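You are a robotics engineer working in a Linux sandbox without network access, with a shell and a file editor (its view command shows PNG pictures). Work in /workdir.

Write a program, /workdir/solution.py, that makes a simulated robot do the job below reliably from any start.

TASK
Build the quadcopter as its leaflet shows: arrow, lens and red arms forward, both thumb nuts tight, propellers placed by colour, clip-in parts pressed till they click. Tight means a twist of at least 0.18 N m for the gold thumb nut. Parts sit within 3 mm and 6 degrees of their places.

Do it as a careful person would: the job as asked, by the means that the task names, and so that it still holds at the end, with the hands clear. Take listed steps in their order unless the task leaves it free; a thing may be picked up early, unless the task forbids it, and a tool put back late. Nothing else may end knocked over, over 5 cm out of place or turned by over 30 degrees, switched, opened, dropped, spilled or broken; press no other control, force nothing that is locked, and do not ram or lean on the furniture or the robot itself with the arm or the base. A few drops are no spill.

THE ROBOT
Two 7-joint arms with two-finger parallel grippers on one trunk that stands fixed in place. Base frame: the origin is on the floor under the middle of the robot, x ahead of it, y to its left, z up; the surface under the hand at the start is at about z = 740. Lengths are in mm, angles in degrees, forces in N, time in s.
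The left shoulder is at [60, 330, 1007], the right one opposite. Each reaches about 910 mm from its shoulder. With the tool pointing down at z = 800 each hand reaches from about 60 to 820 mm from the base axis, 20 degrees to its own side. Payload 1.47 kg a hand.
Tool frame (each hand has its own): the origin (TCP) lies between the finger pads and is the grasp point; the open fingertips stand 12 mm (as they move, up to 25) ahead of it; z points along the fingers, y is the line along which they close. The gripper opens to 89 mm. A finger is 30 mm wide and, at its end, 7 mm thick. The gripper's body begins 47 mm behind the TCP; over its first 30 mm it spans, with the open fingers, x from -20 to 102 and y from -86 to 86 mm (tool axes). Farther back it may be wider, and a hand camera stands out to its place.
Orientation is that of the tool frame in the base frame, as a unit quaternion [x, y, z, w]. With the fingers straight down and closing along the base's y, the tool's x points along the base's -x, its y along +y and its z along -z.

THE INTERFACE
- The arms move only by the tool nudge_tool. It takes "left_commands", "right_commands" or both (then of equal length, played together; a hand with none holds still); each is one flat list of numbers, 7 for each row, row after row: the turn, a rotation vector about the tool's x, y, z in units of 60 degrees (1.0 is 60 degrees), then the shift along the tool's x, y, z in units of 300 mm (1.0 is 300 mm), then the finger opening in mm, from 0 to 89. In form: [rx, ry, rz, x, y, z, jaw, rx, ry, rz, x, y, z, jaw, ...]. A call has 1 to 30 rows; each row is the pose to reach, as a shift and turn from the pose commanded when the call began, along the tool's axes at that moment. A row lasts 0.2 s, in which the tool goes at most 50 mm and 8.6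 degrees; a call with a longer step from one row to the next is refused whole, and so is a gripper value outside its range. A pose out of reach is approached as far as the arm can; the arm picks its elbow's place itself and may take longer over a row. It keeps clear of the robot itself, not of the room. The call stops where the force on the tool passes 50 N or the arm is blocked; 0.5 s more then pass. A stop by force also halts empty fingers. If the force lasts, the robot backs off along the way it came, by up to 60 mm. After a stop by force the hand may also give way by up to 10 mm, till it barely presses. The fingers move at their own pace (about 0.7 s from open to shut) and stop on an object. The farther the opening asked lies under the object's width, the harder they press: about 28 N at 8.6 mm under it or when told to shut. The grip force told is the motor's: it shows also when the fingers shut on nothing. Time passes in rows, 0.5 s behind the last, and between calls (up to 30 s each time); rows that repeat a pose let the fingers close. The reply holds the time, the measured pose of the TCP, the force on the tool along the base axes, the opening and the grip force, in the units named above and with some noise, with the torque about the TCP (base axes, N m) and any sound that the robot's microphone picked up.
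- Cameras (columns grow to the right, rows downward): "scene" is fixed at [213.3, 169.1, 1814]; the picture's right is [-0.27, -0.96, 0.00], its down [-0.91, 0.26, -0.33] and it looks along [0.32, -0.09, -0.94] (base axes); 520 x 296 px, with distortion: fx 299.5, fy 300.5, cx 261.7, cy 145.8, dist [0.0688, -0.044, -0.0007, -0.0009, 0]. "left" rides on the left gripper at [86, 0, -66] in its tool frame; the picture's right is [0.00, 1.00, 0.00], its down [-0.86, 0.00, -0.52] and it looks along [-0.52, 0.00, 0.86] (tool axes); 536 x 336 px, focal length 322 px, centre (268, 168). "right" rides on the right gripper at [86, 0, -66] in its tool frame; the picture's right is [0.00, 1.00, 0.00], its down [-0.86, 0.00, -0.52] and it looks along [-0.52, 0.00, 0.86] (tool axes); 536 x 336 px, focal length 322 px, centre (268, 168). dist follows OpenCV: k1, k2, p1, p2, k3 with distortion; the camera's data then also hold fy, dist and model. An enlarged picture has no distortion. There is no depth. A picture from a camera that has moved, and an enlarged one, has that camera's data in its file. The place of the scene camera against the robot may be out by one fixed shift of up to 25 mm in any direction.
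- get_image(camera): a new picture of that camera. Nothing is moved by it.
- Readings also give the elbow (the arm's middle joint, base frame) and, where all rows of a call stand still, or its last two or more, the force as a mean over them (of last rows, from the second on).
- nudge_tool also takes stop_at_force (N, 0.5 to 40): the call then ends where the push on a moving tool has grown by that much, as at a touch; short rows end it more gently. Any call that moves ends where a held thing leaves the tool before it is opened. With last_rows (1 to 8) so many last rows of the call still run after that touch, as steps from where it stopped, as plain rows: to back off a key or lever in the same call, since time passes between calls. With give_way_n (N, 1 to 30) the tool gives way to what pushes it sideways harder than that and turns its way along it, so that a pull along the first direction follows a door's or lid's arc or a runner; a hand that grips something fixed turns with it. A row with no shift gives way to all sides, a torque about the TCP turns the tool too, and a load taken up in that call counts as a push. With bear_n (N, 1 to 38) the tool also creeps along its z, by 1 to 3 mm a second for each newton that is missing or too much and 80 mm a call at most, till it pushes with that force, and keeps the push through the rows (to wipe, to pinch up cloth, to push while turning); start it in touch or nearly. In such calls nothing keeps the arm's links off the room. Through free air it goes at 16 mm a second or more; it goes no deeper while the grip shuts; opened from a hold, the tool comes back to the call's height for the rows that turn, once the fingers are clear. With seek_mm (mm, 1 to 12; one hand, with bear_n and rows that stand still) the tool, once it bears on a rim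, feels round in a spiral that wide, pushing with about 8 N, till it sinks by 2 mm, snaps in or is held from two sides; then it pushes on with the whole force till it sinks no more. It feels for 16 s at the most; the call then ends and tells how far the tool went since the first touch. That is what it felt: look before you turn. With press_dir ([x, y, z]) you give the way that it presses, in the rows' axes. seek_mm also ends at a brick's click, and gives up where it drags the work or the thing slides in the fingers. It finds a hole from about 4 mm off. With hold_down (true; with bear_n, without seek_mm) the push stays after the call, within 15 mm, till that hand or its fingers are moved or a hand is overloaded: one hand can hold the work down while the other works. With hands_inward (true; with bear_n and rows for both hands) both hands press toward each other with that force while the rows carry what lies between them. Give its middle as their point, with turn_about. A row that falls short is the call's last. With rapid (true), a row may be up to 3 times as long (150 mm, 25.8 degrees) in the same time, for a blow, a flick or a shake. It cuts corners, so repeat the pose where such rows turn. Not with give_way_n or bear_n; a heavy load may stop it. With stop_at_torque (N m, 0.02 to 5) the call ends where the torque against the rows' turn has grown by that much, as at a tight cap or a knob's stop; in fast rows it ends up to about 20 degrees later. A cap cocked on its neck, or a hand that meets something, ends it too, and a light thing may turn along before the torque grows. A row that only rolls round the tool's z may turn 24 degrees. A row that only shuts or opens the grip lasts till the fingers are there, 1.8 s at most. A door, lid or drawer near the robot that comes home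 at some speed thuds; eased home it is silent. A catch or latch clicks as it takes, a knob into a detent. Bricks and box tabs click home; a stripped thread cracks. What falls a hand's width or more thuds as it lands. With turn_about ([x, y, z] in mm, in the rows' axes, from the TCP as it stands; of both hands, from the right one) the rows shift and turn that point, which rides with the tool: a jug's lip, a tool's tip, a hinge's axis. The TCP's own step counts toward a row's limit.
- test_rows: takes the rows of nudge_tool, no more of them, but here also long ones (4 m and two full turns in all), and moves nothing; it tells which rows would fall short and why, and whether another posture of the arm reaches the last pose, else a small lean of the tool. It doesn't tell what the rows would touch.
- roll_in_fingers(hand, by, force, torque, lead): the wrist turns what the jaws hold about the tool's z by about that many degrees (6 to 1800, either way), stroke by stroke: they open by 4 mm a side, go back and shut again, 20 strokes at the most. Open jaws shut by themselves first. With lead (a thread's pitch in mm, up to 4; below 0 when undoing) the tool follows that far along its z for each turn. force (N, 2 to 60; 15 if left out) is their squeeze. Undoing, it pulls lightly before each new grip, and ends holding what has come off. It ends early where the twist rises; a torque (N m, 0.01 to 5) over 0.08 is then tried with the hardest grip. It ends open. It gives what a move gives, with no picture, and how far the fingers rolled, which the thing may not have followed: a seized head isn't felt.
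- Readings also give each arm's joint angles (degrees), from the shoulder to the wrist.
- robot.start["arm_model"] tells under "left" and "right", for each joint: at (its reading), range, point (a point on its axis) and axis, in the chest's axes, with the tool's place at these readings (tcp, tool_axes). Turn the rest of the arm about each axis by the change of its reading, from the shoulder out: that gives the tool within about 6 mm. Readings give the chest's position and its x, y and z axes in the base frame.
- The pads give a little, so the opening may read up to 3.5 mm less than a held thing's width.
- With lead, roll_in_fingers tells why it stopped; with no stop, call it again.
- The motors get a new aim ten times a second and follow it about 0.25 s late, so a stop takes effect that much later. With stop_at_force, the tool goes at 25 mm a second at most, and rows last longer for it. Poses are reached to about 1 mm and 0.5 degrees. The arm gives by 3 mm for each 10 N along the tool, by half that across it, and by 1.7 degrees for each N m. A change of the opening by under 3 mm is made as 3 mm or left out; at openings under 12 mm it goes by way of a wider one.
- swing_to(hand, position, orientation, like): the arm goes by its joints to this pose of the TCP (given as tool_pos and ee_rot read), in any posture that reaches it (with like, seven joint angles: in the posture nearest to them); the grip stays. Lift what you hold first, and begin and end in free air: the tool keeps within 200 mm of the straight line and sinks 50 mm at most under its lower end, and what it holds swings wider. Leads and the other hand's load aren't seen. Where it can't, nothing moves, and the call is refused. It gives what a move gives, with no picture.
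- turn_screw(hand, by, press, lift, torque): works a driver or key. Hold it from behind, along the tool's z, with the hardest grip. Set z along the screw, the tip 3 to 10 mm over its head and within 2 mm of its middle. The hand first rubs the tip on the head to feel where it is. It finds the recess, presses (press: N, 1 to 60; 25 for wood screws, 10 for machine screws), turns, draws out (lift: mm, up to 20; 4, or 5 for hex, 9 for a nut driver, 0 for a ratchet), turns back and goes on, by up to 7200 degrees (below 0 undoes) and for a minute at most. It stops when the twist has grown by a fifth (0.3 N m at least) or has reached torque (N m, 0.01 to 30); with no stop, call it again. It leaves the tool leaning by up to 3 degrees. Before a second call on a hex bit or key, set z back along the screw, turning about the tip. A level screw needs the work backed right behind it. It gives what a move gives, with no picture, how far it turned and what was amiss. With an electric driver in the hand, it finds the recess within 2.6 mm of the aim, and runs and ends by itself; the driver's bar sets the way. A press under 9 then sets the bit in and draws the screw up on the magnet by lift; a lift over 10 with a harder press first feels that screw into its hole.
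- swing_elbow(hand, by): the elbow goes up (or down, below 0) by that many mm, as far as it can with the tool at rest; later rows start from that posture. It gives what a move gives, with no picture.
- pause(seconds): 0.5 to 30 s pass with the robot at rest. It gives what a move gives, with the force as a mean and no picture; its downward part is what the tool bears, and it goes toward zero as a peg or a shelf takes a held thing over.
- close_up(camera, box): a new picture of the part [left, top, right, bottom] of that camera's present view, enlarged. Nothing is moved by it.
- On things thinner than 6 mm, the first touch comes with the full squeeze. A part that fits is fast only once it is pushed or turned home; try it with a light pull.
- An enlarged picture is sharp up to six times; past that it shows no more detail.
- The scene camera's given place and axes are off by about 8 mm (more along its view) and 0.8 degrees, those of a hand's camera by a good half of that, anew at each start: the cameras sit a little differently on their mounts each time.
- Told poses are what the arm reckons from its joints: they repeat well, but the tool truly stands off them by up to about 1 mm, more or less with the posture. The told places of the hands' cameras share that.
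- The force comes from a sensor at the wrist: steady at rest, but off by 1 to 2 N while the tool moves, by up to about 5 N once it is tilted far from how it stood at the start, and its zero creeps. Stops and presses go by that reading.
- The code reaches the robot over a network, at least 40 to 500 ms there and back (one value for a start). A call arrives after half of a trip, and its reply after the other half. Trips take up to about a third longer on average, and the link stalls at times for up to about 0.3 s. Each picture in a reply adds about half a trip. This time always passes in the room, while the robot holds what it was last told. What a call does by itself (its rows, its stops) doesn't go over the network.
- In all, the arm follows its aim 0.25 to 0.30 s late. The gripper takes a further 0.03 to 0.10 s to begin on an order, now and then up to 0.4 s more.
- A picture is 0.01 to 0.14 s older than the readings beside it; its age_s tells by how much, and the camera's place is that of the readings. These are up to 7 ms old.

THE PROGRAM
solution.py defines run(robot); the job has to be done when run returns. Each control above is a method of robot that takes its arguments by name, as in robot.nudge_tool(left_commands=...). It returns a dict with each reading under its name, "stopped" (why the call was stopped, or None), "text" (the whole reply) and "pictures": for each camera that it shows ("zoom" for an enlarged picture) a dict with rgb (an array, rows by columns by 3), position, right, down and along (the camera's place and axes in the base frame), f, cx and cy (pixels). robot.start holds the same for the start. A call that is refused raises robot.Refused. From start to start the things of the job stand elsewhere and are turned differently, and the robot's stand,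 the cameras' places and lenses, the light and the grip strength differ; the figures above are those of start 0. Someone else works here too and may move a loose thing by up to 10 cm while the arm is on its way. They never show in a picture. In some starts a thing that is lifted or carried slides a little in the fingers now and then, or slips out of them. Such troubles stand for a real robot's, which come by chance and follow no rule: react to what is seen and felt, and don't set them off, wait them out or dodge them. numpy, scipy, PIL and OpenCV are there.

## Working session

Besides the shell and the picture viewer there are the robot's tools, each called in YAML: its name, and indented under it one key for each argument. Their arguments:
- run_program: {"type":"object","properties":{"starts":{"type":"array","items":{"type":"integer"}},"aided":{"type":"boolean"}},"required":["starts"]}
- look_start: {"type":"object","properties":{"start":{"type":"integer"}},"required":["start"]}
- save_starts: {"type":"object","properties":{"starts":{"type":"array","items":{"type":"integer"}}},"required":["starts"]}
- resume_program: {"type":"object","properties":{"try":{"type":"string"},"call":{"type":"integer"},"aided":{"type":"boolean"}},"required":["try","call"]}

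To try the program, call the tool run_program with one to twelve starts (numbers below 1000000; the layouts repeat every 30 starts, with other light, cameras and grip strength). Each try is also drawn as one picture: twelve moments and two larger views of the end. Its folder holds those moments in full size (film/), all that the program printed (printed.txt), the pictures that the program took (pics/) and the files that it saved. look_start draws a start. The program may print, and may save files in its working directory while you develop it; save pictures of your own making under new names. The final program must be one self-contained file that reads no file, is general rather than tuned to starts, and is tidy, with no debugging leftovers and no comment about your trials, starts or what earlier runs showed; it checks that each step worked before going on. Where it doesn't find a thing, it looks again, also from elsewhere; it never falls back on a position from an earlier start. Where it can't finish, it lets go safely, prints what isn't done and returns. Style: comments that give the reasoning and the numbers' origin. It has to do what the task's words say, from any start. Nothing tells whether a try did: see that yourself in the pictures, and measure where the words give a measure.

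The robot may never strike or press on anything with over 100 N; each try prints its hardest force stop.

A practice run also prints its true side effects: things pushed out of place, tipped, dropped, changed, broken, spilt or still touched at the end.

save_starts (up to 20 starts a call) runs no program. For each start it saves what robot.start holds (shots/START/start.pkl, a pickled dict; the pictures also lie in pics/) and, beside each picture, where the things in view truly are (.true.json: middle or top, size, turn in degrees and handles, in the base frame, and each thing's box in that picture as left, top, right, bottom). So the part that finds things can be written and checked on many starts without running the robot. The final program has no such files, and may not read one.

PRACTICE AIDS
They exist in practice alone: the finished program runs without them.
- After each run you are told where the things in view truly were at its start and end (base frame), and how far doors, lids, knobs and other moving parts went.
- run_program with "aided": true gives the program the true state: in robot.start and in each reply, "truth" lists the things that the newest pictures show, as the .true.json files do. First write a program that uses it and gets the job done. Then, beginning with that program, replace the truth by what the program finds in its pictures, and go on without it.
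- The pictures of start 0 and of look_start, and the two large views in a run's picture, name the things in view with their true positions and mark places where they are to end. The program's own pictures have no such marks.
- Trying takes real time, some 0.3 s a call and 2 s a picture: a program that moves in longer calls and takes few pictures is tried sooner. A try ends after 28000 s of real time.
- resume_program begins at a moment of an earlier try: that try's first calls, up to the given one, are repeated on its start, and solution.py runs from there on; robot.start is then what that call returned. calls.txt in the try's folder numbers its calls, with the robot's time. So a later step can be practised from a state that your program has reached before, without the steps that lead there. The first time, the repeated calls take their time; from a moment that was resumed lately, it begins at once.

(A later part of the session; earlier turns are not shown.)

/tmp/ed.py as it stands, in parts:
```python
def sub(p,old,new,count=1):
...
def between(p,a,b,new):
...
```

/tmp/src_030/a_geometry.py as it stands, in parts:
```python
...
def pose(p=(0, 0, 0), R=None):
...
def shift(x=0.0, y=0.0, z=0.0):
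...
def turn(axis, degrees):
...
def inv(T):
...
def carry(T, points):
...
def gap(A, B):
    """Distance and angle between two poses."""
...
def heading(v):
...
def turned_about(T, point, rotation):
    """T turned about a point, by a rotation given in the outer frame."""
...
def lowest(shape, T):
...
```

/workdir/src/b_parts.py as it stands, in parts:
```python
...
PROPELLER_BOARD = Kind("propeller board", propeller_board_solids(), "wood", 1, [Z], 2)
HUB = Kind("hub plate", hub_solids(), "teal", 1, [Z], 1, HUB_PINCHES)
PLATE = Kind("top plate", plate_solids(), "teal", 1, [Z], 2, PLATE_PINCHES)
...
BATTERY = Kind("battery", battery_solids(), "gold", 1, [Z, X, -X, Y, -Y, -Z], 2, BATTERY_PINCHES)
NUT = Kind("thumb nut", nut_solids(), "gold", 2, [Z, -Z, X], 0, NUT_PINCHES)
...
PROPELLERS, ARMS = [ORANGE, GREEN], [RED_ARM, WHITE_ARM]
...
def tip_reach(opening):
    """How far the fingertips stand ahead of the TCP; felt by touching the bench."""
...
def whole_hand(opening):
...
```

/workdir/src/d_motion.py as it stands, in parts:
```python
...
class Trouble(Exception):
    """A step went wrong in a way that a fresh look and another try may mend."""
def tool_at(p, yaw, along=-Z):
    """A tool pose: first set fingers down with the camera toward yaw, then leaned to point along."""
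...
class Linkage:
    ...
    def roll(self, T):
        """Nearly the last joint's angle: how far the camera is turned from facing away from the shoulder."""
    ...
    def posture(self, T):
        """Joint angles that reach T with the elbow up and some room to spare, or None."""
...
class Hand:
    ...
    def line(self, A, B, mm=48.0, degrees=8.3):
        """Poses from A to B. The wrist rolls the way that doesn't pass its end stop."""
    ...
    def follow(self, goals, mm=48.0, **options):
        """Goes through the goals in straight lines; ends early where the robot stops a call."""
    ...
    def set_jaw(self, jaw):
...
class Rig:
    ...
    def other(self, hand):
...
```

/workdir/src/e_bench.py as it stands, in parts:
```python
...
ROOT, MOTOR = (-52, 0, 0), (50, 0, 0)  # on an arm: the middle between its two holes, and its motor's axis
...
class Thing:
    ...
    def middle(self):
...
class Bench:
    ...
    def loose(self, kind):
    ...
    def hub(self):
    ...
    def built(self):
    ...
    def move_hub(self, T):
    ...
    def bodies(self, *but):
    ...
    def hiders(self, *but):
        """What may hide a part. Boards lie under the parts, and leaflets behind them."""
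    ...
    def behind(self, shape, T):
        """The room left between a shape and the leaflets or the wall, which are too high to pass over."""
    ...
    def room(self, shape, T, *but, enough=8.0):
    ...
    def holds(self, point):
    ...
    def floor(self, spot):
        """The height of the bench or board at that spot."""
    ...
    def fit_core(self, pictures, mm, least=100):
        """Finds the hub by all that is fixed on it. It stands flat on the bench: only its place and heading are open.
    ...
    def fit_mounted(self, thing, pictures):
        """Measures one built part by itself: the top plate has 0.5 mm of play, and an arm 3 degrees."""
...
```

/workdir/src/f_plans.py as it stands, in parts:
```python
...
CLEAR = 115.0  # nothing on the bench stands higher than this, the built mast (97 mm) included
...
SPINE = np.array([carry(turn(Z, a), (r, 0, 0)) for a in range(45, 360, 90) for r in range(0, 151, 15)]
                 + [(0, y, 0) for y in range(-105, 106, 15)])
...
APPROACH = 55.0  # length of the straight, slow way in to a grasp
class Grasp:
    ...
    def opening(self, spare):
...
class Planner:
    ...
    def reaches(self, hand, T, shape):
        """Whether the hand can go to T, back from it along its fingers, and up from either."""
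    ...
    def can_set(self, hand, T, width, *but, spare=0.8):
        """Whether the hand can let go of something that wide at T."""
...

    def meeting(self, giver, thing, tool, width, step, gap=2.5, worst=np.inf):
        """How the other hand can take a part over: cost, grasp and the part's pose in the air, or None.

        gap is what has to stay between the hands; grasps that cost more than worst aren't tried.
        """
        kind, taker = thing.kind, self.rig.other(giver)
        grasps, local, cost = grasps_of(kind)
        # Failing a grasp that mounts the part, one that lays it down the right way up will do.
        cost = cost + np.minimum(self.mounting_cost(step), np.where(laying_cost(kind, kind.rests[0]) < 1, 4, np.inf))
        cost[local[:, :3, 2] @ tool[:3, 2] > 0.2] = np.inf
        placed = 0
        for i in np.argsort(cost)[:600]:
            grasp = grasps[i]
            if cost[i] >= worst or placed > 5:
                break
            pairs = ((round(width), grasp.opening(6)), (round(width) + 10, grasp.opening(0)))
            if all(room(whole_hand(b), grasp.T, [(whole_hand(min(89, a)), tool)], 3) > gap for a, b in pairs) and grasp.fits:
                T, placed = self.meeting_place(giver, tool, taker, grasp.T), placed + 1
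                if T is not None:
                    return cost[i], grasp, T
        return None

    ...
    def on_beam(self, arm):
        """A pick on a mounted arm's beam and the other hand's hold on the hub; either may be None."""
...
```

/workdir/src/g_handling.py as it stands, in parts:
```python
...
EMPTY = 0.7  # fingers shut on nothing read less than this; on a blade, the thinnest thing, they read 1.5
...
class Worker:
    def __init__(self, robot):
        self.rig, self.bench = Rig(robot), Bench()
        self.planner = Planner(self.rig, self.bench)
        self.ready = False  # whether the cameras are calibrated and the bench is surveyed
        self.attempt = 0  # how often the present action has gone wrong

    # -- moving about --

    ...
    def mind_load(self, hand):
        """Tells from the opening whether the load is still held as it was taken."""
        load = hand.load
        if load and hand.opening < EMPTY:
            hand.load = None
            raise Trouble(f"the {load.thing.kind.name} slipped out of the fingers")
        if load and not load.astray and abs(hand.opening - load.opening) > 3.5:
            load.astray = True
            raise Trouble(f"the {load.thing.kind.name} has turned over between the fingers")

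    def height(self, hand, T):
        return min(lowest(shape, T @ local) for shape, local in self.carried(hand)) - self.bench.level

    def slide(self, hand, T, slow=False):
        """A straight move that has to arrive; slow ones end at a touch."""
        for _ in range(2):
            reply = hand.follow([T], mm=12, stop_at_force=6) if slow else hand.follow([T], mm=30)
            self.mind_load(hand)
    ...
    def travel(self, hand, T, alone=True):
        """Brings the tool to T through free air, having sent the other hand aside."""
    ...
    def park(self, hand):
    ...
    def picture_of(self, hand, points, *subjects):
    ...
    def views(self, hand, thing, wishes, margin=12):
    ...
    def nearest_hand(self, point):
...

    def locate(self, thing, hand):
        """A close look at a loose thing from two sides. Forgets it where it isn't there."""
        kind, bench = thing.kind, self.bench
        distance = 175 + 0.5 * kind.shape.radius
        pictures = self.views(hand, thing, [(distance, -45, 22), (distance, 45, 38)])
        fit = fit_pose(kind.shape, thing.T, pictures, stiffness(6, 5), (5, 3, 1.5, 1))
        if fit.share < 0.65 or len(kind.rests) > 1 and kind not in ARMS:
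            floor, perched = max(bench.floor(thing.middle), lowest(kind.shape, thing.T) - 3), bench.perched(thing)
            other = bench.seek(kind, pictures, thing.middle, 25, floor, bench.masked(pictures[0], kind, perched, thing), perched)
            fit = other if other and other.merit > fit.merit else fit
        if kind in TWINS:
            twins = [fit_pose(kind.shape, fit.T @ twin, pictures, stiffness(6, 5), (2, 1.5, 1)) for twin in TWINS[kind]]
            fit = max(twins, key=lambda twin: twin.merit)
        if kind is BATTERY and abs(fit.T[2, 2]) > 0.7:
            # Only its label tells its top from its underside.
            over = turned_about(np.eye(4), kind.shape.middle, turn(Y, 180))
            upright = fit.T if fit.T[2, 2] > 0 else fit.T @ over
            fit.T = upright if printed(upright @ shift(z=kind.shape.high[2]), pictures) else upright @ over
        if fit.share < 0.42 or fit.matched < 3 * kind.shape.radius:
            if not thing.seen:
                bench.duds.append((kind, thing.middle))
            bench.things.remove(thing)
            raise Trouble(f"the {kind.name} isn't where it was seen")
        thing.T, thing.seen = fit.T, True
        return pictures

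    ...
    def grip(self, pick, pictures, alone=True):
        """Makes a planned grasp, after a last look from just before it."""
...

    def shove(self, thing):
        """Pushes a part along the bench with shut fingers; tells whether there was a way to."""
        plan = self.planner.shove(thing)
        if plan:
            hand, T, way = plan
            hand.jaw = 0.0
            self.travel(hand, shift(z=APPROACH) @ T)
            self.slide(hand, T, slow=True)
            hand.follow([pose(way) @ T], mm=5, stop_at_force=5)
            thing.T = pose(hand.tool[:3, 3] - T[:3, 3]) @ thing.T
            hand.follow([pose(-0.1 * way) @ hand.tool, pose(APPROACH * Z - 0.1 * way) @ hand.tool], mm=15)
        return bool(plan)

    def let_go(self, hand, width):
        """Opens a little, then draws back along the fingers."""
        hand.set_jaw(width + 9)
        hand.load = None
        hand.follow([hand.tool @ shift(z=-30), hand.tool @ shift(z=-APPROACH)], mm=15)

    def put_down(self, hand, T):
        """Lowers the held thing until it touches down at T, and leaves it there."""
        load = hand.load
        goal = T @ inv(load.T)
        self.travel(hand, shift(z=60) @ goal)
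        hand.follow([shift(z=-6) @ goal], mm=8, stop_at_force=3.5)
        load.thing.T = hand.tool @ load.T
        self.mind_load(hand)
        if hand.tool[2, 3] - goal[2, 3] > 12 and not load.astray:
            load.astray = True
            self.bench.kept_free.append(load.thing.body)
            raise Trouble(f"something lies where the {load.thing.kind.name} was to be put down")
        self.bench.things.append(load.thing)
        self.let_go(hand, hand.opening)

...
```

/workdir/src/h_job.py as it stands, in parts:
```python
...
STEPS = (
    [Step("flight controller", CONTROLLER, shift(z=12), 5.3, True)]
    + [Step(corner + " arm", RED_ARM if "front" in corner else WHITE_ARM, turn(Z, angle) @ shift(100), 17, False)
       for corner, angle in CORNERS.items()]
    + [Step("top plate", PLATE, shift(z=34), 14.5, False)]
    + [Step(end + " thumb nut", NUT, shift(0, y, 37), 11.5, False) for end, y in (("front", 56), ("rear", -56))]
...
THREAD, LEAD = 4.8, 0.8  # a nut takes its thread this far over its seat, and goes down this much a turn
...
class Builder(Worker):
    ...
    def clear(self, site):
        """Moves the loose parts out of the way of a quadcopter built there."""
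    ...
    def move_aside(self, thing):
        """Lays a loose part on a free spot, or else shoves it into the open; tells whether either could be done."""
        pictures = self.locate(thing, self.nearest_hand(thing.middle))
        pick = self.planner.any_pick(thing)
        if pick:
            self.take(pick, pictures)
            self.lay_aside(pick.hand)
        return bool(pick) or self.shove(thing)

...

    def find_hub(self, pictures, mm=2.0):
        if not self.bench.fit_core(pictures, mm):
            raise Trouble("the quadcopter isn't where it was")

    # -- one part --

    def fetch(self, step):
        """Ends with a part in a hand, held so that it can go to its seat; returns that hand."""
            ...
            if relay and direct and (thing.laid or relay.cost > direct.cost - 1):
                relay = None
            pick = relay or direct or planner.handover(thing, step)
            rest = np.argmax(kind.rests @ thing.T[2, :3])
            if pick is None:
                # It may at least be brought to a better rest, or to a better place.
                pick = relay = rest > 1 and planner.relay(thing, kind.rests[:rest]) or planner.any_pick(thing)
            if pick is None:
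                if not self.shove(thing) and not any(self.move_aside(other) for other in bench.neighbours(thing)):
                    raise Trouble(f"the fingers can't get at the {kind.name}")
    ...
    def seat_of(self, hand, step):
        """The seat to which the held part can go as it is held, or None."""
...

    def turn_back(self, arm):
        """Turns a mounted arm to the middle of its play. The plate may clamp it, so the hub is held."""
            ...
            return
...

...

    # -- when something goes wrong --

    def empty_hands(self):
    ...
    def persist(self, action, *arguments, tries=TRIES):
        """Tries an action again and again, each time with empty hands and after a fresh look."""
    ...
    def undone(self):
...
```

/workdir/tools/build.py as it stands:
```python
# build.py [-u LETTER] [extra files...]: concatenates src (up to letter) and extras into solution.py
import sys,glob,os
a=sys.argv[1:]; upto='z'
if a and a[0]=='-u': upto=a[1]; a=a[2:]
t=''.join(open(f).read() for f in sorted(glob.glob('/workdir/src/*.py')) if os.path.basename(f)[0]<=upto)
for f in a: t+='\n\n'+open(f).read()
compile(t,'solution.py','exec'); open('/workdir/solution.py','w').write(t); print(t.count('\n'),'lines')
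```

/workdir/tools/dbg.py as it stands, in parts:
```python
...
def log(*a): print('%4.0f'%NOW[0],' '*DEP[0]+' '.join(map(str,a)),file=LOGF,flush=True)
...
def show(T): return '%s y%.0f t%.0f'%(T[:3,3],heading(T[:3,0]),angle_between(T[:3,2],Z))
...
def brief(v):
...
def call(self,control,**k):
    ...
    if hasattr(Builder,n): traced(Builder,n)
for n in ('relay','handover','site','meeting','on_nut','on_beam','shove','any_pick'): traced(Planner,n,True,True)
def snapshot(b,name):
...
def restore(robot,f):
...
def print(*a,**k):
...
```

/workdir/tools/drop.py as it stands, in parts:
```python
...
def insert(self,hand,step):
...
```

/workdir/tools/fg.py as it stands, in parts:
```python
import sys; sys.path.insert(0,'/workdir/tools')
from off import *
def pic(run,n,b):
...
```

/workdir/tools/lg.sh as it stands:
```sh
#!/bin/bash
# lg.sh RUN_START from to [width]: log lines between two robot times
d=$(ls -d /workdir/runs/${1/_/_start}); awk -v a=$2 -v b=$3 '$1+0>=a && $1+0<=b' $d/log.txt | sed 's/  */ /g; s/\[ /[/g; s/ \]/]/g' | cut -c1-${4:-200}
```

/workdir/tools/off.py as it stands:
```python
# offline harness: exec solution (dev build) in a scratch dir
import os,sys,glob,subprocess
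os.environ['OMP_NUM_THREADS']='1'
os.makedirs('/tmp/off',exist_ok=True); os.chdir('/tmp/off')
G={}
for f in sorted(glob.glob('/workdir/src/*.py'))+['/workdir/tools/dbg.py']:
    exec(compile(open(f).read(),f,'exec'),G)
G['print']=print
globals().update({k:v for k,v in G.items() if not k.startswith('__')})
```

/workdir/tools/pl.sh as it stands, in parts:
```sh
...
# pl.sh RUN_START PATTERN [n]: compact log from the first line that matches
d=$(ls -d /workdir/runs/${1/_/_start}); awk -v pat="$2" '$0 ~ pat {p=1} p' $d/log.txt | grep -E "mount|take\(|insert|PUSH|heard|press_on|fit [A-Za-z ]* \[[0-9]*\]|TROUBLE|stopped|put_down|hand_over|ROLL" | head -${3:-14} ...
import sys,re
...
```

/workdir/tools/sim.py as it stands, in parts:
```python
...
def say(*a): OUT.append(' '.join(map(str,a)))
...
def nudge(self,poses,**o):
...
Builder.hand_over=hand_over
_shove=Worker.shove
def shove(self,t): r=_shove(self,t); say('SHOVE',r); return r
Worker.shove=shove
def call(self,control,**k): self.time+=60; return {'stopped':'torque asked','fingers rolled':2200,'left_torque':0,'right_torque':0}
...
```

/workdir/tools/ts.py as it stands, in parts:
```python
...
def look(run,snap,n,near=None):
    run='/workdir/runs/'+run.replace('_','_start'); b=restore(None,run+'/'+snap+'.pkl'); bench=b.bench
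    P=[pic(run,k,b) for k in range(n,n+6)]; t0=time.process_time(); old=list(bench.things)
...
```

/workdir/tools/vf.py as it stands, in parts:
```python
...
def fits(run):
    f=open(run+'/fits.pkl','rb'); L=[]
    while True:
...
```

```bash
cd /workdir; grep -n -B1 "ANGLE" runs/032_start212/log.txt | grep "fit quad" | cut -c1-60 | tr '\n' ';'; cat > /tmp/t3.py <<'E'
import sys; sys.path.insert(0,'/workdir/tools')
from fg import *
import re
for run in ('032_start212','032_start214','032_start215','032_start208','032_start216'):
  run='/workdir/runs/'+run
  b=restore(None,sorted(glob.glob(run+'/s08_*.pkl'))[0])
  fits=[]; F=open(run+'/fits.pkl','rb')
  while True:
    try: fits.append(pickle.load(F))
    except EOFError: break
  QUIET[0]=1
  L=open(run+'/log.txt').read().split('\n')
  for i,l in enumerate(L):
    if 'ANGLE' in l:
        m=re.search(r'fit (quad|\w+ arm) \[(\d+)\]',L[i-1]); n=int(m[2]); p=pic(run,n,b)
        if m[1]!='quad':
            f=[f for f in fits if f['kind']==m[1] and f['pics'][0][0]==n][0]
            hubT=[g for g in fits[:[id(x) for x in fits].index(id(f))] if g['kind']=='hub plate'][-1]['out']; b.bench.move_hub(hubT)
            arm=min((t for t in b.bench.built() if t.kind in ARMS),key=lambda t:gap(t.T,f['out'])[0]); print()
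        else:
            b.bench.move_hub([f for f in fits if f['kind']=='quad' and f['pics'][0][0]==n][0]['out'])
        ok=b.bench.fit_core([p],2,least=40); ok2=b.bench.fit_mounted(arm,[p])
        print(run[-3:],n,'hand %.2f'%float(l.split()[2]),'vision %.2f'%heading((inv(arm.seat)@arm.home)[:3,0]),'motor %.1f'%carry(inv(arm.home)@arm.seat,MOTOR)[1],ok,ok2,end=' | ')
E
python3 /tmp/t3.py
```

```text
216- 868  fit quad [84] 0.70/138 d[ 0.6 -0.4 -0.1] r[-0.1  0;218- 869  fit quad [85] 0.73/144 d[ 0.8 -0.1 -0.1] r[-0.1  0;227- 902  fit quad [88] 0.68/85 d[0.8 0.  0.2] r[ 0.   0.  -;229- 903  fit quad [89] 0.74/95 d[0.3 0.4 0. ] r[-0.  0. -1.;231- 904  fit quad [90] 0.74/99 d[ 0.   0.1 -0. ] r[-0.   0.;233- 905  fit quad [91] 0.75/108 d[-0.  -0.  -0.1] r[-0.   0;248- 945  fit quad [96] 0.80/188 d[1.1 0.4 0.1] r[ 0.   0.  ;250- 946  fit quad [97] 0.77/179 d[ 0.6 -0.2 -0.2] r[-0.   0;252- 948  fit quad [98] 0.77/178 d[ 0.1 -0.  -0.1] r[-0.   0;267- 989  fit quad [103] 0.77/184 d[ 1.3  0.6 -0.1] r[-0.   ;269- 990  fit quad [104] 0.78/181 d[ 0.5 -0.2 -0.1] r[-0.   ;271- 991  fit quad [105] 0.78/180 d[ 0.1 -0.2 -0.1] r[-0.   ;
212 83 hand -0.79 vision -1.18 motor 2.3 True True | 212 84 hand -0.66 vision -0.41 motor 1.2 True True | 212 85 hand -0.32 vision -0.27 motor 1.2 True True | 
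212 87 hand -1.02 vision -1.61 motor 2.7 True True | 212 88 hand -2.12 vision -2.09 motor 3.5 True True | 212 89 hand -1.59 vision -1.91 motor 2.9 True True | 212 90 hand -0.79 vision -1.43 motor 2.0 True True | 212 91 hand -0.06 vision -0.94 motor 1.1 True True | 
212 95 hand -1.14 vision -1.27 motor 2.5 True True | 212 96 hand -0.85 vision -0.84 motor 1.7 True True | 212 97 hand -0.69 vision -0.87 motor 1.9 True True | 212 98 hand -0.42 vision -0.84 motor 1.7 True True | 
212 102 hand -1.27 vision -1.24 motor 2.4 True True | 212 103 hand -0.80 vision -0.86 motor 1.9 True True | 212 104 hand -0.61 vision -0.83 motor 1.7 True True | 212 105 hand -0.40 vision -0.84 motor 1.7 True True | 
214 86 hand 1.55 vision 1.05 motor -1.8 True True | 214 87 hand 1.06 vision 1.16 motor -2.0 True True | 214 88 hand 0.53 vision 1.05 motor -1.9 True True | 214 89 hand 0.51 vision 1.10 motor -1.9 True True | 214 90 hand 0.33 vision 1.11 motor -1.9 True True | 
214 101 hand 1.41 vision 1.07 motor -1.9 True True | 214 102 hand 0.86 vision 1.11 motor -2.0 True True | 214 103 hand 0.60 vision 1.08 motor -1.9 True True | 214 104 hand 0.31 vision 1.07 motor -1.9 True True | 
214 115 hand 1.68 vision 1.21 motor -2.2 True True | 214 116 hand 0.48 vision 0.67 motor -1.0 True True | 
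215 82 hand -1.20 vision -0.76 motor 1.5 True True | 215 83 hand -1.23 vision -0.83 motor 2.2 True True | 215 84 hand -0.52 vision -0.20 motor 1.1 True True | 215 85 hand -0.04 vision 0.30 motor 0.1 True True | 
215 87 hand -2.18 vision -2.51 motor 4.6 True True | 
215 92 hand -0.67 vision -0.83 motor 1.4 True True | 
208 149 hand 2.15 vision 2.19 motor -3.9 True True | 208 150 hand 0.47 vision 0.85 motor -1.2 True True | 
216 88 hand -1.40 vision -1.16 motor 2.1 True True | 216 89 hand -1.26 vision -1.45 motor 2.9 True True | 216 90 hand -0.22 vision -0.66 motor 1.3 True True | 
```

```bash
cd /workdir; cat > /tmp/e1.py <<'E'
import sys; sys.path.insert(0,'/workdir/tools')
from ed import *
between('f_plans.py','''    def shove(self, thing):''','''    def meeting(self, giver''','''    def ways_out(self, thing):
        """The level shifts that take a part into the open, best first."""
        bench, shape, options = self.bench, thing.kind.shape, []
        before = room(*thing.body, bench.hiders(thing), 40)
        for angle in range(0, 360, 15):
            way = carry(turn(Z, angle), 45 * X)
            places = [pose(way * share) @ thing.T for share in (0.15, 0.3, 0.5, 0.75, 1)]
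            after = room(shape, places[-1], bench.hiders(thing), 40)
            if (after > min(before + 4, 39) and bench.holds(thing.middle + 2 * way)
                    and all(room(shape, T, bench.bodies(thing)) > min(before, 0) - 2.5 for T in places)):
                options.append((-after, angle, way))
        return [way for _, _, way in sorted(options)]

    def sweeper(self, thing, T, way):
        """A hand that can go that way from T with shut fingers, touching nothing but the part; or None."""
        shut = whole_hand(0)
        if any(self.bench.room(shut, pose(way * share) @ T, thing, enough=2) < 1.5 for share in (0, 0.3, 0.6, 1)):
            return None
        return next((hand for hand in self.rig.hands if abs(hand.roll(T)) < 120
                     and self.reaches(hand, T, shut) and self.reaches(hand, pose(way) @ T, shut)), None)

    def shove(self, thing):
        """A hand, its pose with shut fingers behind a part, and a way into the open; or None."""
        tips = (*thing.middle[:2], max(self.bench.floor(thing.middle), lowest(*thing.body)) + 3 + tip_reach(0))
        # Pushed at its far end, a long part may only swing round, so that is the last resort.
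        for farthest, way in itertools.product((60, 130), self.ways_out(thing)):
            angle = heading(way)
            for aside, yaw in itertools.product((0, 6, -6, 12, -12), range(0, 360, 45)):
                poses = (tool_at(tips + carry(turn(Z, angle), (-back, aside, 0)), angle + yaw) for back in range(10, farthest, 3))
                T = next((T for T in poses if room(whole_hand(0), T, [thing.body]) > 2.5), None)
                hand = T is not None and self.sweeper(thing, T, way)
                if hand:
                    return hand, T, way
        return None

    def drag(self, thing):
        """A hand, its pose with shut fingers on top of a part, and a way into the open; or None."""
        points = carry(thing.T, thing.kind.shape.points)
        top = points[points[:, 2] > points[:, 2].max() - 1].mean(0)
        # A round part rolls back under the fingertips, so these had best reach back along the way.
        for ahead, way, yaw in itertools.product((-8, 0, 8), self.ways_out(thing), (0, 180, 30, 210, -30, 150)):
            T = tool_at(top + Z * tip_reach(0) + carry(turn(Z, heading(way) + (yaw + 90) % 180 - 90), ahead * X), heading(way) + yaw)
            hand = self.sweeper(thing, shift(z=-2) @ T, way)
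            if hand:
                return hand, T, way
        return None

    def tow(self, thing):
        """A pick on the quadcopter, and a way to draw it off a part that lies against it; or None."""
        bench, built = self.bench, self.bench.built()
        if room(*thing.body, [part.body for part in built], 40) > 30 or lowest(*thing.body) > bench.level + 6:
            return None
        picks = [pick for kind in (PLATE, BATTERY, HUB) for part in built if part.kind is kind
                 for pick in itertools.islice(self.picks(part, self.rig.hands), 10) if pick.grasp.pinch.firm]
        for way in self.ways_out(thing):
            back = pose(-way)
            if (carry(back @ bench.hub.T, SPINE)[:, 0].min() > bench.edge + 15
                    and all(room(part.kind.shape, back @ part.T, bench.bodies(thing, *built)) > 4 for part in built)):
                for pick in picks:
                    if self.can_set(pick.hand, back @ pick.thing.T @ pick.T, pick.grasp.pinch.width, thing, *built):
                        return pick, -way
        return None

''')
between('g_handling.py','''    def shove(self, thing):''','''    def let_go(self''','''    def shove(self, thing, hand, T, way):
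        """Pushes a part along the bench from behind."""
        hand.jaw = 0.0
        self.travel(hand, shift(z=APPROACH) @ T)
        self.slide(hand, T, slow=True)
        hand.follow([pose(way) @ T], mm=5, stop_at_force=5)
        thing.T = pose(hand.tool[:3, 3] - T[:3, 3]) @ thing.T
        hand.follow([pose(-0.1 * way) @ hand.tool, pose(APPROACH * Z - 0.1 * way) @ hand.tool], mm=15)

    def drag(self, thing, hand, T, way):
        """Draws a part along with the fingertips on its top. The arm's own give keeps them on it with a few newtons."""
        hand.jaw = 0.0
        self.travel(hand, shift(z=25) @ T)
        hand.follow([shift(z=-3) @ T], mm=2.5, stop_at_force=2.5)
        hand.follow([shift(z=-1.5) @ hand.tool, pose(way - 1.5 * Z) @ hand.tool], mm=4, stop_at_force=12)
        thing.T = pose((hand.tool[:3, 3] - T[:3, 3]) * (0.5, 0.5, 0)) @ thing.T
        hand.follow([shift(z=APPROACH) @ hand.tool], mm=15)

    def tow(self, thing, pick, way):
        """Slides the quadcopter away from a part."""
        hand = pick.hand
        self.grip(pick, [])
        held = inv(hand.tool) @ self.bench.hub.T
        hand.follow([pose(way) @ hand.tool], mm=4, stop_at_force=15)
        self.bench.move_hub(hand.tool @ held)
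        self.let_go(hand, pick.grasp.pinch.width)
        self.find_hub(self.views(hand, self.bench.hub, [(300, 0, 18)]), 4)

    def work_loose(self, thing):
        """Gets a part that can't be pinched into the open; tells whether there was a way to try."""
        for means in self.means:
            planning, action = means
            plan = planning(thing)
            if plan:
                # In case this doesn't help, the other means come first next time.
                self.means.append(self.means.pop(self.means.index(means)))
                action(thing, *plan)
                return True
        return False

''')
sub('g_handling.py','''        self.attempt = 0  # how often the present action has gone wrong
''','''        self.attempt = 0  # how often the present action has gone wrong
        self.means = [(self.planner.shove, self.shove), (self.planner.tow, self.tow), (self.planner.drag, self.drag)]
''')
between('g_handling.py','''        load = hand.load
        if load and hand.opening < EMPTY:''','''    def height(self''','''        load = hand.load
        if load is None:
            return
        changed = not load.astray and abs(hand.opening - load.opening) > 3.5 and abs(hand.opening - load.pinch.width) > 2.5
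        if changed:
            # Fingers that have just lost a wide part take a moment to shut.
            self.rig.call("pause", seconds=1)
        if hand.opening < EMPTY:
            hand.load = None
            raise Trouble(f"the {load.thing.kind.name} slipped out of the fingers")
        if changed:
            load.astray = True
            raise Trouble(f"the {load.thing.kind.name} has turned over between the fingers")

''')
sub('g_handling.py','''        hand.follow([shift(z=-6) @ goal], mm=8, stop_at_force=3.5)
''','''        # The last stretch is the slowest, since the fingertips may be the first to meet the hard bench.
        near, low = shift(z=10) @ goal, shift(z=-6) @ goal
        hand.nudge(hand.line(hand.tool, near, 8) + hand.line(near, low, 2.5), stop_at_force=3.5)
''')
sub('g_handling.py','''    def locate(self, thing, hand):''','''    def find_hub(self, pictures, mm=2.0):
        if not self.bench.fit_core(pictures, mm):
            raise Trouble("the quadcopter isn't where it was")

    def locate(self, thing, hand):''')
sub('h_job.py','''    def find_hub(self, pictures, mm=2.0):
        if not self.bench.fit_core(pictures, mm):
            raise Trouble("the quadcopter isn't where it was")

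''','')
sub('h_job.py','''or else shoves it into the open;''','''or else gets it into the open;''')
sub('h_job.py','''return bool(pick) or self.shove(thing)''','''return bool(pick) or self.work_loose(thing)''')
sub('h_job.py','''if not self.shove(thing) and not any''','''if not self.work_loose(thing) and not any''')
between('h_job.py','''    def turn_back(self, arm):''','''    # -- when something goes wrong --''','''    def askew(self, arm, pictures):
        """How many mm a mounted arm's motor stands to the left of its place; 0 if it doesn't show."""
        return carry(inv(arm.home) @ arm.seat, MOTOR)[1] if self.bench.fit_mounted(arm, pictures) else 0.0

    def turn_back(self, arm):
        """Turns a mounted arm to the middle of its play. The plate may clamp it, so the hub is held."""
        pick, hold = self.planner.on_beam(arm)
        if hold is None:
            return
        hand = pick.hand
        hand.jaw = pick.grasp.opening(pick.spare)
        self.travel(hand, arm.T @ pick.T @ shift(z=-APPROACH))
        self.grip(hold, [], alone=False)
        self.grip(pick, [], alone=False)
        # The pads and both of the robot's arms give, so the arm is measured anew after each turn.
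        for _ in range(4):
            pictures = [self.picture_of(hand, None)]
            aside = self.askew(arm, pictures) if self.bench.fit_core(pictures, 2, least=40) else 0.0
            log('ASIDE', aside, hand.force)
            if not 0.8 < abs(aside) < 8:
                break
            angle = np.degrees(aside / (ROOT[0] - MOTOR[0]))
            hand.follow([turned_about(hand.tool, carry(arm.T, ROOT), turn(Z, angle))], mm=1.5, stop_at_force=12)
        self.empty_hands()
        self.park(self.rig.other(hand))

    def straighten(self, mm):
        """The arms have play on their pins, and the nuts work them askew. Each gets two tries to come within mm."""
        bench = self.bench
        arms = 2 * [thing for thing in bench.built() if thing.kind in ARMS]
        while arms:
            pictures = self.views(self.nearest_hand(bench.hub.middle), bench.hub, [(340, -90, 10), (340, 90, 10)], 110)
            self.find_hub(pictures)
            aside = {arm: abs(self.askew(arm, pictures)) for arm in dict.fromkeys(arms)}
            log('ARMS', np.round(list(aside.values()), 1))
            worst = max(aside, key=aside.get)
            if aside[worst] < mm:
                return
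            arms.remove(worst)
            self.turn_back(worst)

''')
sub('/workdir/tools/dbg.py',"'on_beam','shove','any_pick')","'on_beam','shove','any_pick','drag','tow')")
sub('/workdir/tools/sim.py','''_shove=Worker.shove
def shove(self,t): r=_shove(self,t); say('SHOVE',r); return r
Worker.shove=shove''','''def _w(n):
    f=getattr(Worker,n)
    def g(self,*a): say(n.upper()); return f(self,*a)
    setattr(Worker,n,g)
for n in ('shove','drag','tow'): _w(n)''')
E
python3 /tmp/e1.py; python3 tools/build.py; python3 tools/lint.py; cat tools/fuzz.py tools/drop.py; cat > /tmp/t4.py <<'E'
import sys; sys.path.insert(0,'/workdir/tools')
from off import *
import time
b=restore(None,'/workdir/runs/032_start211/s_look_360.pkl')
t=b.bench.loose(NUT)[0]; print(show(t.T),lowest(*t.body)-b.bench.level,np.round(b.planner.ways_out(t)))
for n in('shove','tow','drag'):
    t0=time.time(); r=getattr(b.planner,n)(t); print(n,brief(r),r and r[-1],time.time()-t0)
E
python3 /tmp/t4.py
```

```text
2578 lines
undefined log in push
undefined log in tighten
undefined rel in tighten
undefined log in turn_back
undefined log in straighten
unused ['run']
# fuzz.py SEED SNAP...: dry run in which every part falls once into a random rest
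import sys; sys.path.insert(0,'/workdir/tools')
from sim import *
STATE={}
_ins=Builder.insert
def insert(self,hand,step):
    if step not in STATE['done']:
        STATE['done'].add(step); rng=STATE['rng']; t=hand.load.thing; b=self.bench; k=t.kind
        a,c=hand.tool[:2,3],(b.hub.T@step.seats[0])[:2,3]
        for _ in range(500):
            p=a+(c-a)*rng.uniform(0,.7)+rng.normal(0,45,2); up=k.rests[rng.integers(len(k.rests))]
            if k is MAST and up[0]==1: continue
            T=lying(k,up,rng.uniform(0,360),*p,b.floor(p))
            if b.edge+20<p[0]<880 and room(k.shape,shift(z=.5)@T,b.bodies())>0.2: break
        t.T=T; t.seen=t.laid=False; b.things.append(t); hand.load=None; hand.jaw=hand.opening=89.
        say('\n   DROP',step.name,p.round(),up.round(1),'>'); raise Trouble('x')
    return _ins(self,hand,step)
Builder.insert=insert
def go_on(self,going=True):
    G['TRIES']=4
    for step in self.undone():
        if not self.persist(self.mount,step):
            say('FAILED'); snapshot(self,'/tmp/fz_%s_%d'%(STATE['name'],STEPS.index(step))); t=self.bench.loose(step.kind)[0] if self.bench.loose(step.kind) else Thing(step.kind,None)
            if t not in self.bench.things: self.bench.things.append(t)
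            for h in self.rig.hands: h.load=None
            t.step,t.home,t.seat,t.fast=step,step.seats[0],step.seats[0],True; t.T=self.bench.hub.T@t.seat
    return 'FAILED' in OUT
Builder.go_on=go_on
def one(f,seed):
    STATE.update(done=set(),rng=np.random.default_rng(seed),name='%d'%seed)
    s=dry(f).replace('Trouble: x. ',''); L=s.split('\n')
    return '%s seed %d\n'%(L[0][:32],seed)+'\n'.join(l[:330] for l in L[1:] if 'Trouble' in l or '!' in l or l.count('put')>3 or '-v' in sys.argv)
if __name__=='__main__':
    import multiprocessing as mp
    a=[x for x in sys.argv[2:] if x!='-v']
    with mp.Pool(2) as P:
        for r in P.starmap(one,[(os.path.join('/workdir',f),int(sys.argv[1])*100+i) for i,f in enumerate(a)],1): builtins.print(r.rstrip())
# practice harness: lets go of every part once in mid-air
DROPPED=set(); TRIES=5
_insert=Builder.insert
def insert(self,hand,step):
    if step not in DROPPED:
        DROPPED.add(step)
        rng=np.random.default_rng(int(abs(hand.tool[:3,3]).sum()*100))
        over=self.bench.hub.T@self.seat_of(hand,step)@inv(hand.load.T)
        if rng.uniform()<.4:
            self.travel(hand,shift(z=step.hover+rng.uniform(5,55))@over)
            hand.set_jaw(hand.opening+14); log('DROP over seat',step.name,show(hand.tool)); hand.load=None
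            raise Trouble('dropped over its seat: '+step.name)
        high=self.planner.above(hand,over,self.carried(hand))[0]
        poses=[T for T in hand.line(hand.tool,high,mm=40)][:30]
        poses=list(itertools.takewhile(lambda T:gap(hand.tool,T)[1]<160,poses))
        n=int(len(poses)*rng.uniform(0,.75))
        self.rig.call('nudge_tool',**{hand.name+'_commands':hand.rows(poses[:n])+hand.rows(poses[n:n+3],89)})
        log('DROP',step.name,show(hand.tool)); hand.load=None; hand.jaw=89.0
        raise Trouble('dropped '+step.name)
    return _insert(self,hand,step)
Builder.insert=insert
def tighten(self,nut): nut.fast=True; nut.T=shift(z=THREAD)@nut.T; nut.seat=inv(self.bench.hub.T)@nut.T
Builder.tighten=tighten
def go_on(self,going=True):
    for step in self.undone():
        if not self.persist(self.mount,step,tries=6): print('FAILED',step.name)
    self.ready=False; self.persist(self.stand_back); return self.undone()
Builder.go_on=go_on
[400.1  13.7 758.2] y-22 t109 -0.1761186737035132 [[ 23.  39.   0.]
 [ 12.  43.   0.]
 [ 32.  32.   0.]
 [  0.  45.   0.]
 [-12.  43.   0.]
 [ 39.  22.   0.]]
shove None None 3.1181726455688477
tow (Pick(right w41 mid[0. 0. 9.] lean0 inpart0 roll33 spare8 cost1.1), ) [-11.6 -43.5  -0. ] 3.069171667098999
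drag (right, [413.6   1.4 790.5] y105 t180, ) [11.6 43.5  0. ] 0.0685727596282959
```

```bash
cd /workdir; cat > tools/xr.py <<'E'
def run(robot):
    b=restore(robot,'/workdir/runs/032_start211/s_look_360.pkl')
    b.means=b.means[2:]+b.means[:2]
    def act():
        b.clear(b.bench.hub.T); hand=b.fetch(STEPS[7]); print('fetched')
    b.persist(act,tries=3)
E
python3 tools/build.py tools/dbg.py tools/xr.py
```

```text
2713 lines
```

resume_program:
  try: "032_start211"
  call: 360

```text
start 211: the program ran to its end; ended at 825 s after 45 calls; force stops 0; side effects: quad nut is still touched; picture: runs/033_start211/film.png
truly, at the start (base frame, mm): quadcopter hub plate middle [576.0, -80.0, 764.0], turned -178.0 degrees; red motor arm middle [444.0, 153.0, 779.0], turned 106.0 degrees; red motor arm middle [552.0, 183.0, 779.0], turned 106.0 degrees; white motor arm middle [498.0, 168.0, 779.0], turned 106.0 degrees; white motor arm middle [606.0, 198.0, 779.0], turned 106.0 degrees; top plate middle [682.0, 319.0, 754.0], turned -88.0 degrees; orange push-on propeller middle [507.0, -375.0, 761.0], turned 0.0 degrees; green push-on propeller middle [607.0, -375.0, 761.0], turned 0.0 degrees; orange push-on propeller middle [686.0, -266.0, 747.0], turned -95.0 degrees; green push-on propeller middle [553.0, -331.0, 757.0], turned -180.0 degrees; flight controller middle [407.0, -44.0, 748.0], turned -32.0 degrees; gold thumb nut middle [712.0, -377.0, 759.0], turned 90.0 degrees; gold thumb nut middle [712.0, -435.0, 759.0], turned 90.0 degrees; clip-in battery middle [913.0, -321.0, 753.0], turned 35.0 degrees; nose camera middle [331.0, -325.0, 755.0], turned -61.0 degrees; gps mast middle [857.0, -472.0, 762.0], turned -167.0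 degrees
truly, at the end (base frame, mm): quadcopter hub plate middle [359.0, -66.0, 764.0], turned 165.0 degrees; red motor arm middle [274.0, -113.0, 771.0], turned -149.0 degrees; red motor arm middle [408.0, -147.0, 771.0], turned -59.0 degrees; white motor arm middle [443.0, -14.0, 771.0], turned 30.0 degrees; white motor arm middle [309.0, 21.0, 771.0], turned 121.0 degrees; top plate middle [359.0, -64.0, 780.0], turned 165.0 degrees; orange push-on propeller middle [507.0, -375.0, 761.0], turned 0.0 degrees; green push-on propeller middle [607.0, -375.0, 761.0], turned 0.0 degrees; orange push-on propeller middle [686.0, -266.0, 747.0], turned -95.0 degrees; green push-on propeller middle [553.0, -331.0, 757.0], turned -180.0 degrees; flight controller middle [359.0, -63.0, 759.0], turned 165.0 degrees; gold thumb nut middle [345.0, -117.0, 787.0], turned 91.0 degrees; gold thumb nut middle [391.0, 298.0, 866.0], turned 68.0 degrees; clip-in battery middle [913.0, -321.0, 753.0], turned 35.0 degrees; nose camera middle [331.0, -325.0, 755.0], turned -61.0 degrees; gps mast middle [857.0, -472.0, 762.0], turned -167.0 degrees
825 fetched
```

```bash
cd /workdir; bash tools/lg.sh 033_211 0 2000 170 | grep -v recognise | head -40; sed -n 361,385p runs/033_start211/calls.txt | tr '\n' ';'
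```

```text
 730 locate(thumb nut@[400.1 13.7 758.2] y-22 t109, right) #361
 736 fit thumb nut [1, 2] 0.94/190 d[0. 0.1 -0.5] r[0.1 0. -1.6] 
 736 any_pick(thumb nut@[399.6 13.7 758.4] y-17 t109) -> None 22.8s
 736 drag(thumb nut@[399.6 13.7 758.4] y-22 t109) -> (right, [413.1 1.5 790.7] y105 t180, ) 
 770 locate(thumb nut@[405.9 35.7 758.4] y-22 t109, right) #370
 777 fit thumb nut [3, 4] 0.92/197 d[-6.3 2. 3.4] r[-6.4 19.2 0.3] 
 777 relay(thumb nut@[406.3 33.5 751.2] y152 t90) -> Pick(left w26 mid[0. 0. 16.9] lean22 inpart68 roll10 spare3 cost6.3) 1.4s
 777 take(Pick(left w26 mid[0. 0. 16.9] lean22 inpart68 roll10 spare3 cost6.3), [2]) #375
 777 grip(Pick(left w26 mid[0. 0. 16.9] lean22 inpart68 roll10 spare3 cost6.3), [2]) #375
 786 fit thumb nut [5] 0.93/81 d[0.4 0.1 -0.4] r[-0.1 0.3 0.] 
 786 fit thumb nut [3, 4, 5] 0.86/259 d[0.1 -0.1 0.4] r[0.2 -0. -0.2] 
 791 fit quad [6] 0.54/166 d[-1.1 1. 1.1] r[-0.1 0. -1.1] 
 793 fit thumb nut [7] 0.55/42 d[0.3 0.3 -0.3] r[0.1 -0.2 -0.] 
 793 put_down(left, [390. 300. 738.7] y90 t0) #385
 807 locate(thumb nut@[390.5 300.2 740.8] y90 t0, left) #391
 815 fit thumb nut [8, 9] 0.92/193 d[-0.3 -0. -1.1] r[0.1 0.1 0.3] 
 815 take(Pick(left w26 mid[0. 0. 16.9] lean0 inpart0 roll6 spare8 cost0.4), [2]) #397
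 815 grip(Pick(left w26 mid[0. 0. 16.9] lean0 inpart0 roll6 spare8 cost0.4), [2]) #397
 818 fit thumb nut [10] 0.98/101 d[-0.1 0. -0.3] r[0.2 -0.2 0.2] 
 818 fit thumb nut [8, 9, 10] 0.91/287 d[0.1 -0.1 0.2] r[-0.3 -0.1 0.5] 
 825 fit thumb nut [11] 0.97/74 d[-0.1 -0.4 0.] r[0.1 0.1 0.1] 
361 729.5 s pause;362 732.7 s swing_to;363 732.8 s close_up;364 735.5 s swing_to;365 735.5 s close_up;366 760.4 s swing_to;367 761.6 s nudge_tool;368 764.9 s nudge_tool;369 768.1 s nudge_tool;370 769.5 s nudge_tool;371 770.9 s nudge_tool;372 773.9 s swing_to;373 774.0 s close_up;374 776.6 s swing_to;375 776.7 s close_up;376 781.8 s swing_to;377 784.4 s swing_to;378 785.6 s nudge_tool;379 785.6 s close_up;380 788.6 s nudge_tool;381 789.9 s nudge_tool;382 791.4 s nudge_tool;383 791.5 s get_image;384 793.0 s nudge_tool;385 793.0 s close_up;
```

```bash
cd /workdir; cat > tools/drop2.py <<'E'
# practice harness: lets parts fall on the half-built quadcopter
LEFT=dict(zip(STEPS,[1,0,0,1,1,2,3,3,3,3,4,1,0,1,0]))
_insert=Builder.insert
def insert(self,hand,step):
    if LEFT[step]:
        LEFT[step]-=1
        rng=np.random.default_rng(int(abs(hand.tool[:3,3]).sum()*100))
        hub=self.bench.hub.T; over=hub@self.seat_of(hand,step)@inv(hand.load.T)
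        for _ in range(20):
            r,a=95*np.sqrt(rng.uniform()),rng.uniform(0,360)
            p=carry(hub@turn(Z,a),(r,0,0)); T=pose((p-carry(over@hand.load.T,step.kind.shape.middle))*(1,1,0))@over
            T=shift(z=(CLEAR if STEPS.index(step)>9 else rng.uniform(75,CLEAR))-self.height(hand,T))@T
            if hand.arm.posture(T) is not None: break
        self.travel(hand,T)
        hand.set_jaw(hand.opening+14); log('DROP',step.name,'r%.0f a%.0f'%(r,a),show(hand.tool)); hand.load=None
        raise Trouble('d')
    return _insert(self,hand,step)
Builder.insert=insert
def tighten(self,nut): nut.fast=True; nut.T=shift(z=THREAD)@nut.T; nut.seat=inv(self.bench.hub.T)@nut.T
Builder.tighten=tighten
_print=print
def print(*a):
    if a!=('Trouble: d.',): _print(*a)
def go_on(self,going=True):
    for step in self.undone():
        if not self.persist(self.mount,step,tries=LEFT[step]+5):
            print('FAILED',step.name)
            if STEPS.index(step)<6: break
    self.ready=False; self.persist(self.stand_back); return self.undone()
Builder.go_on=go_on
E
python3 tools/build.py tools/dbg.py tools/drop2.py
```

```text
2737 lines
```

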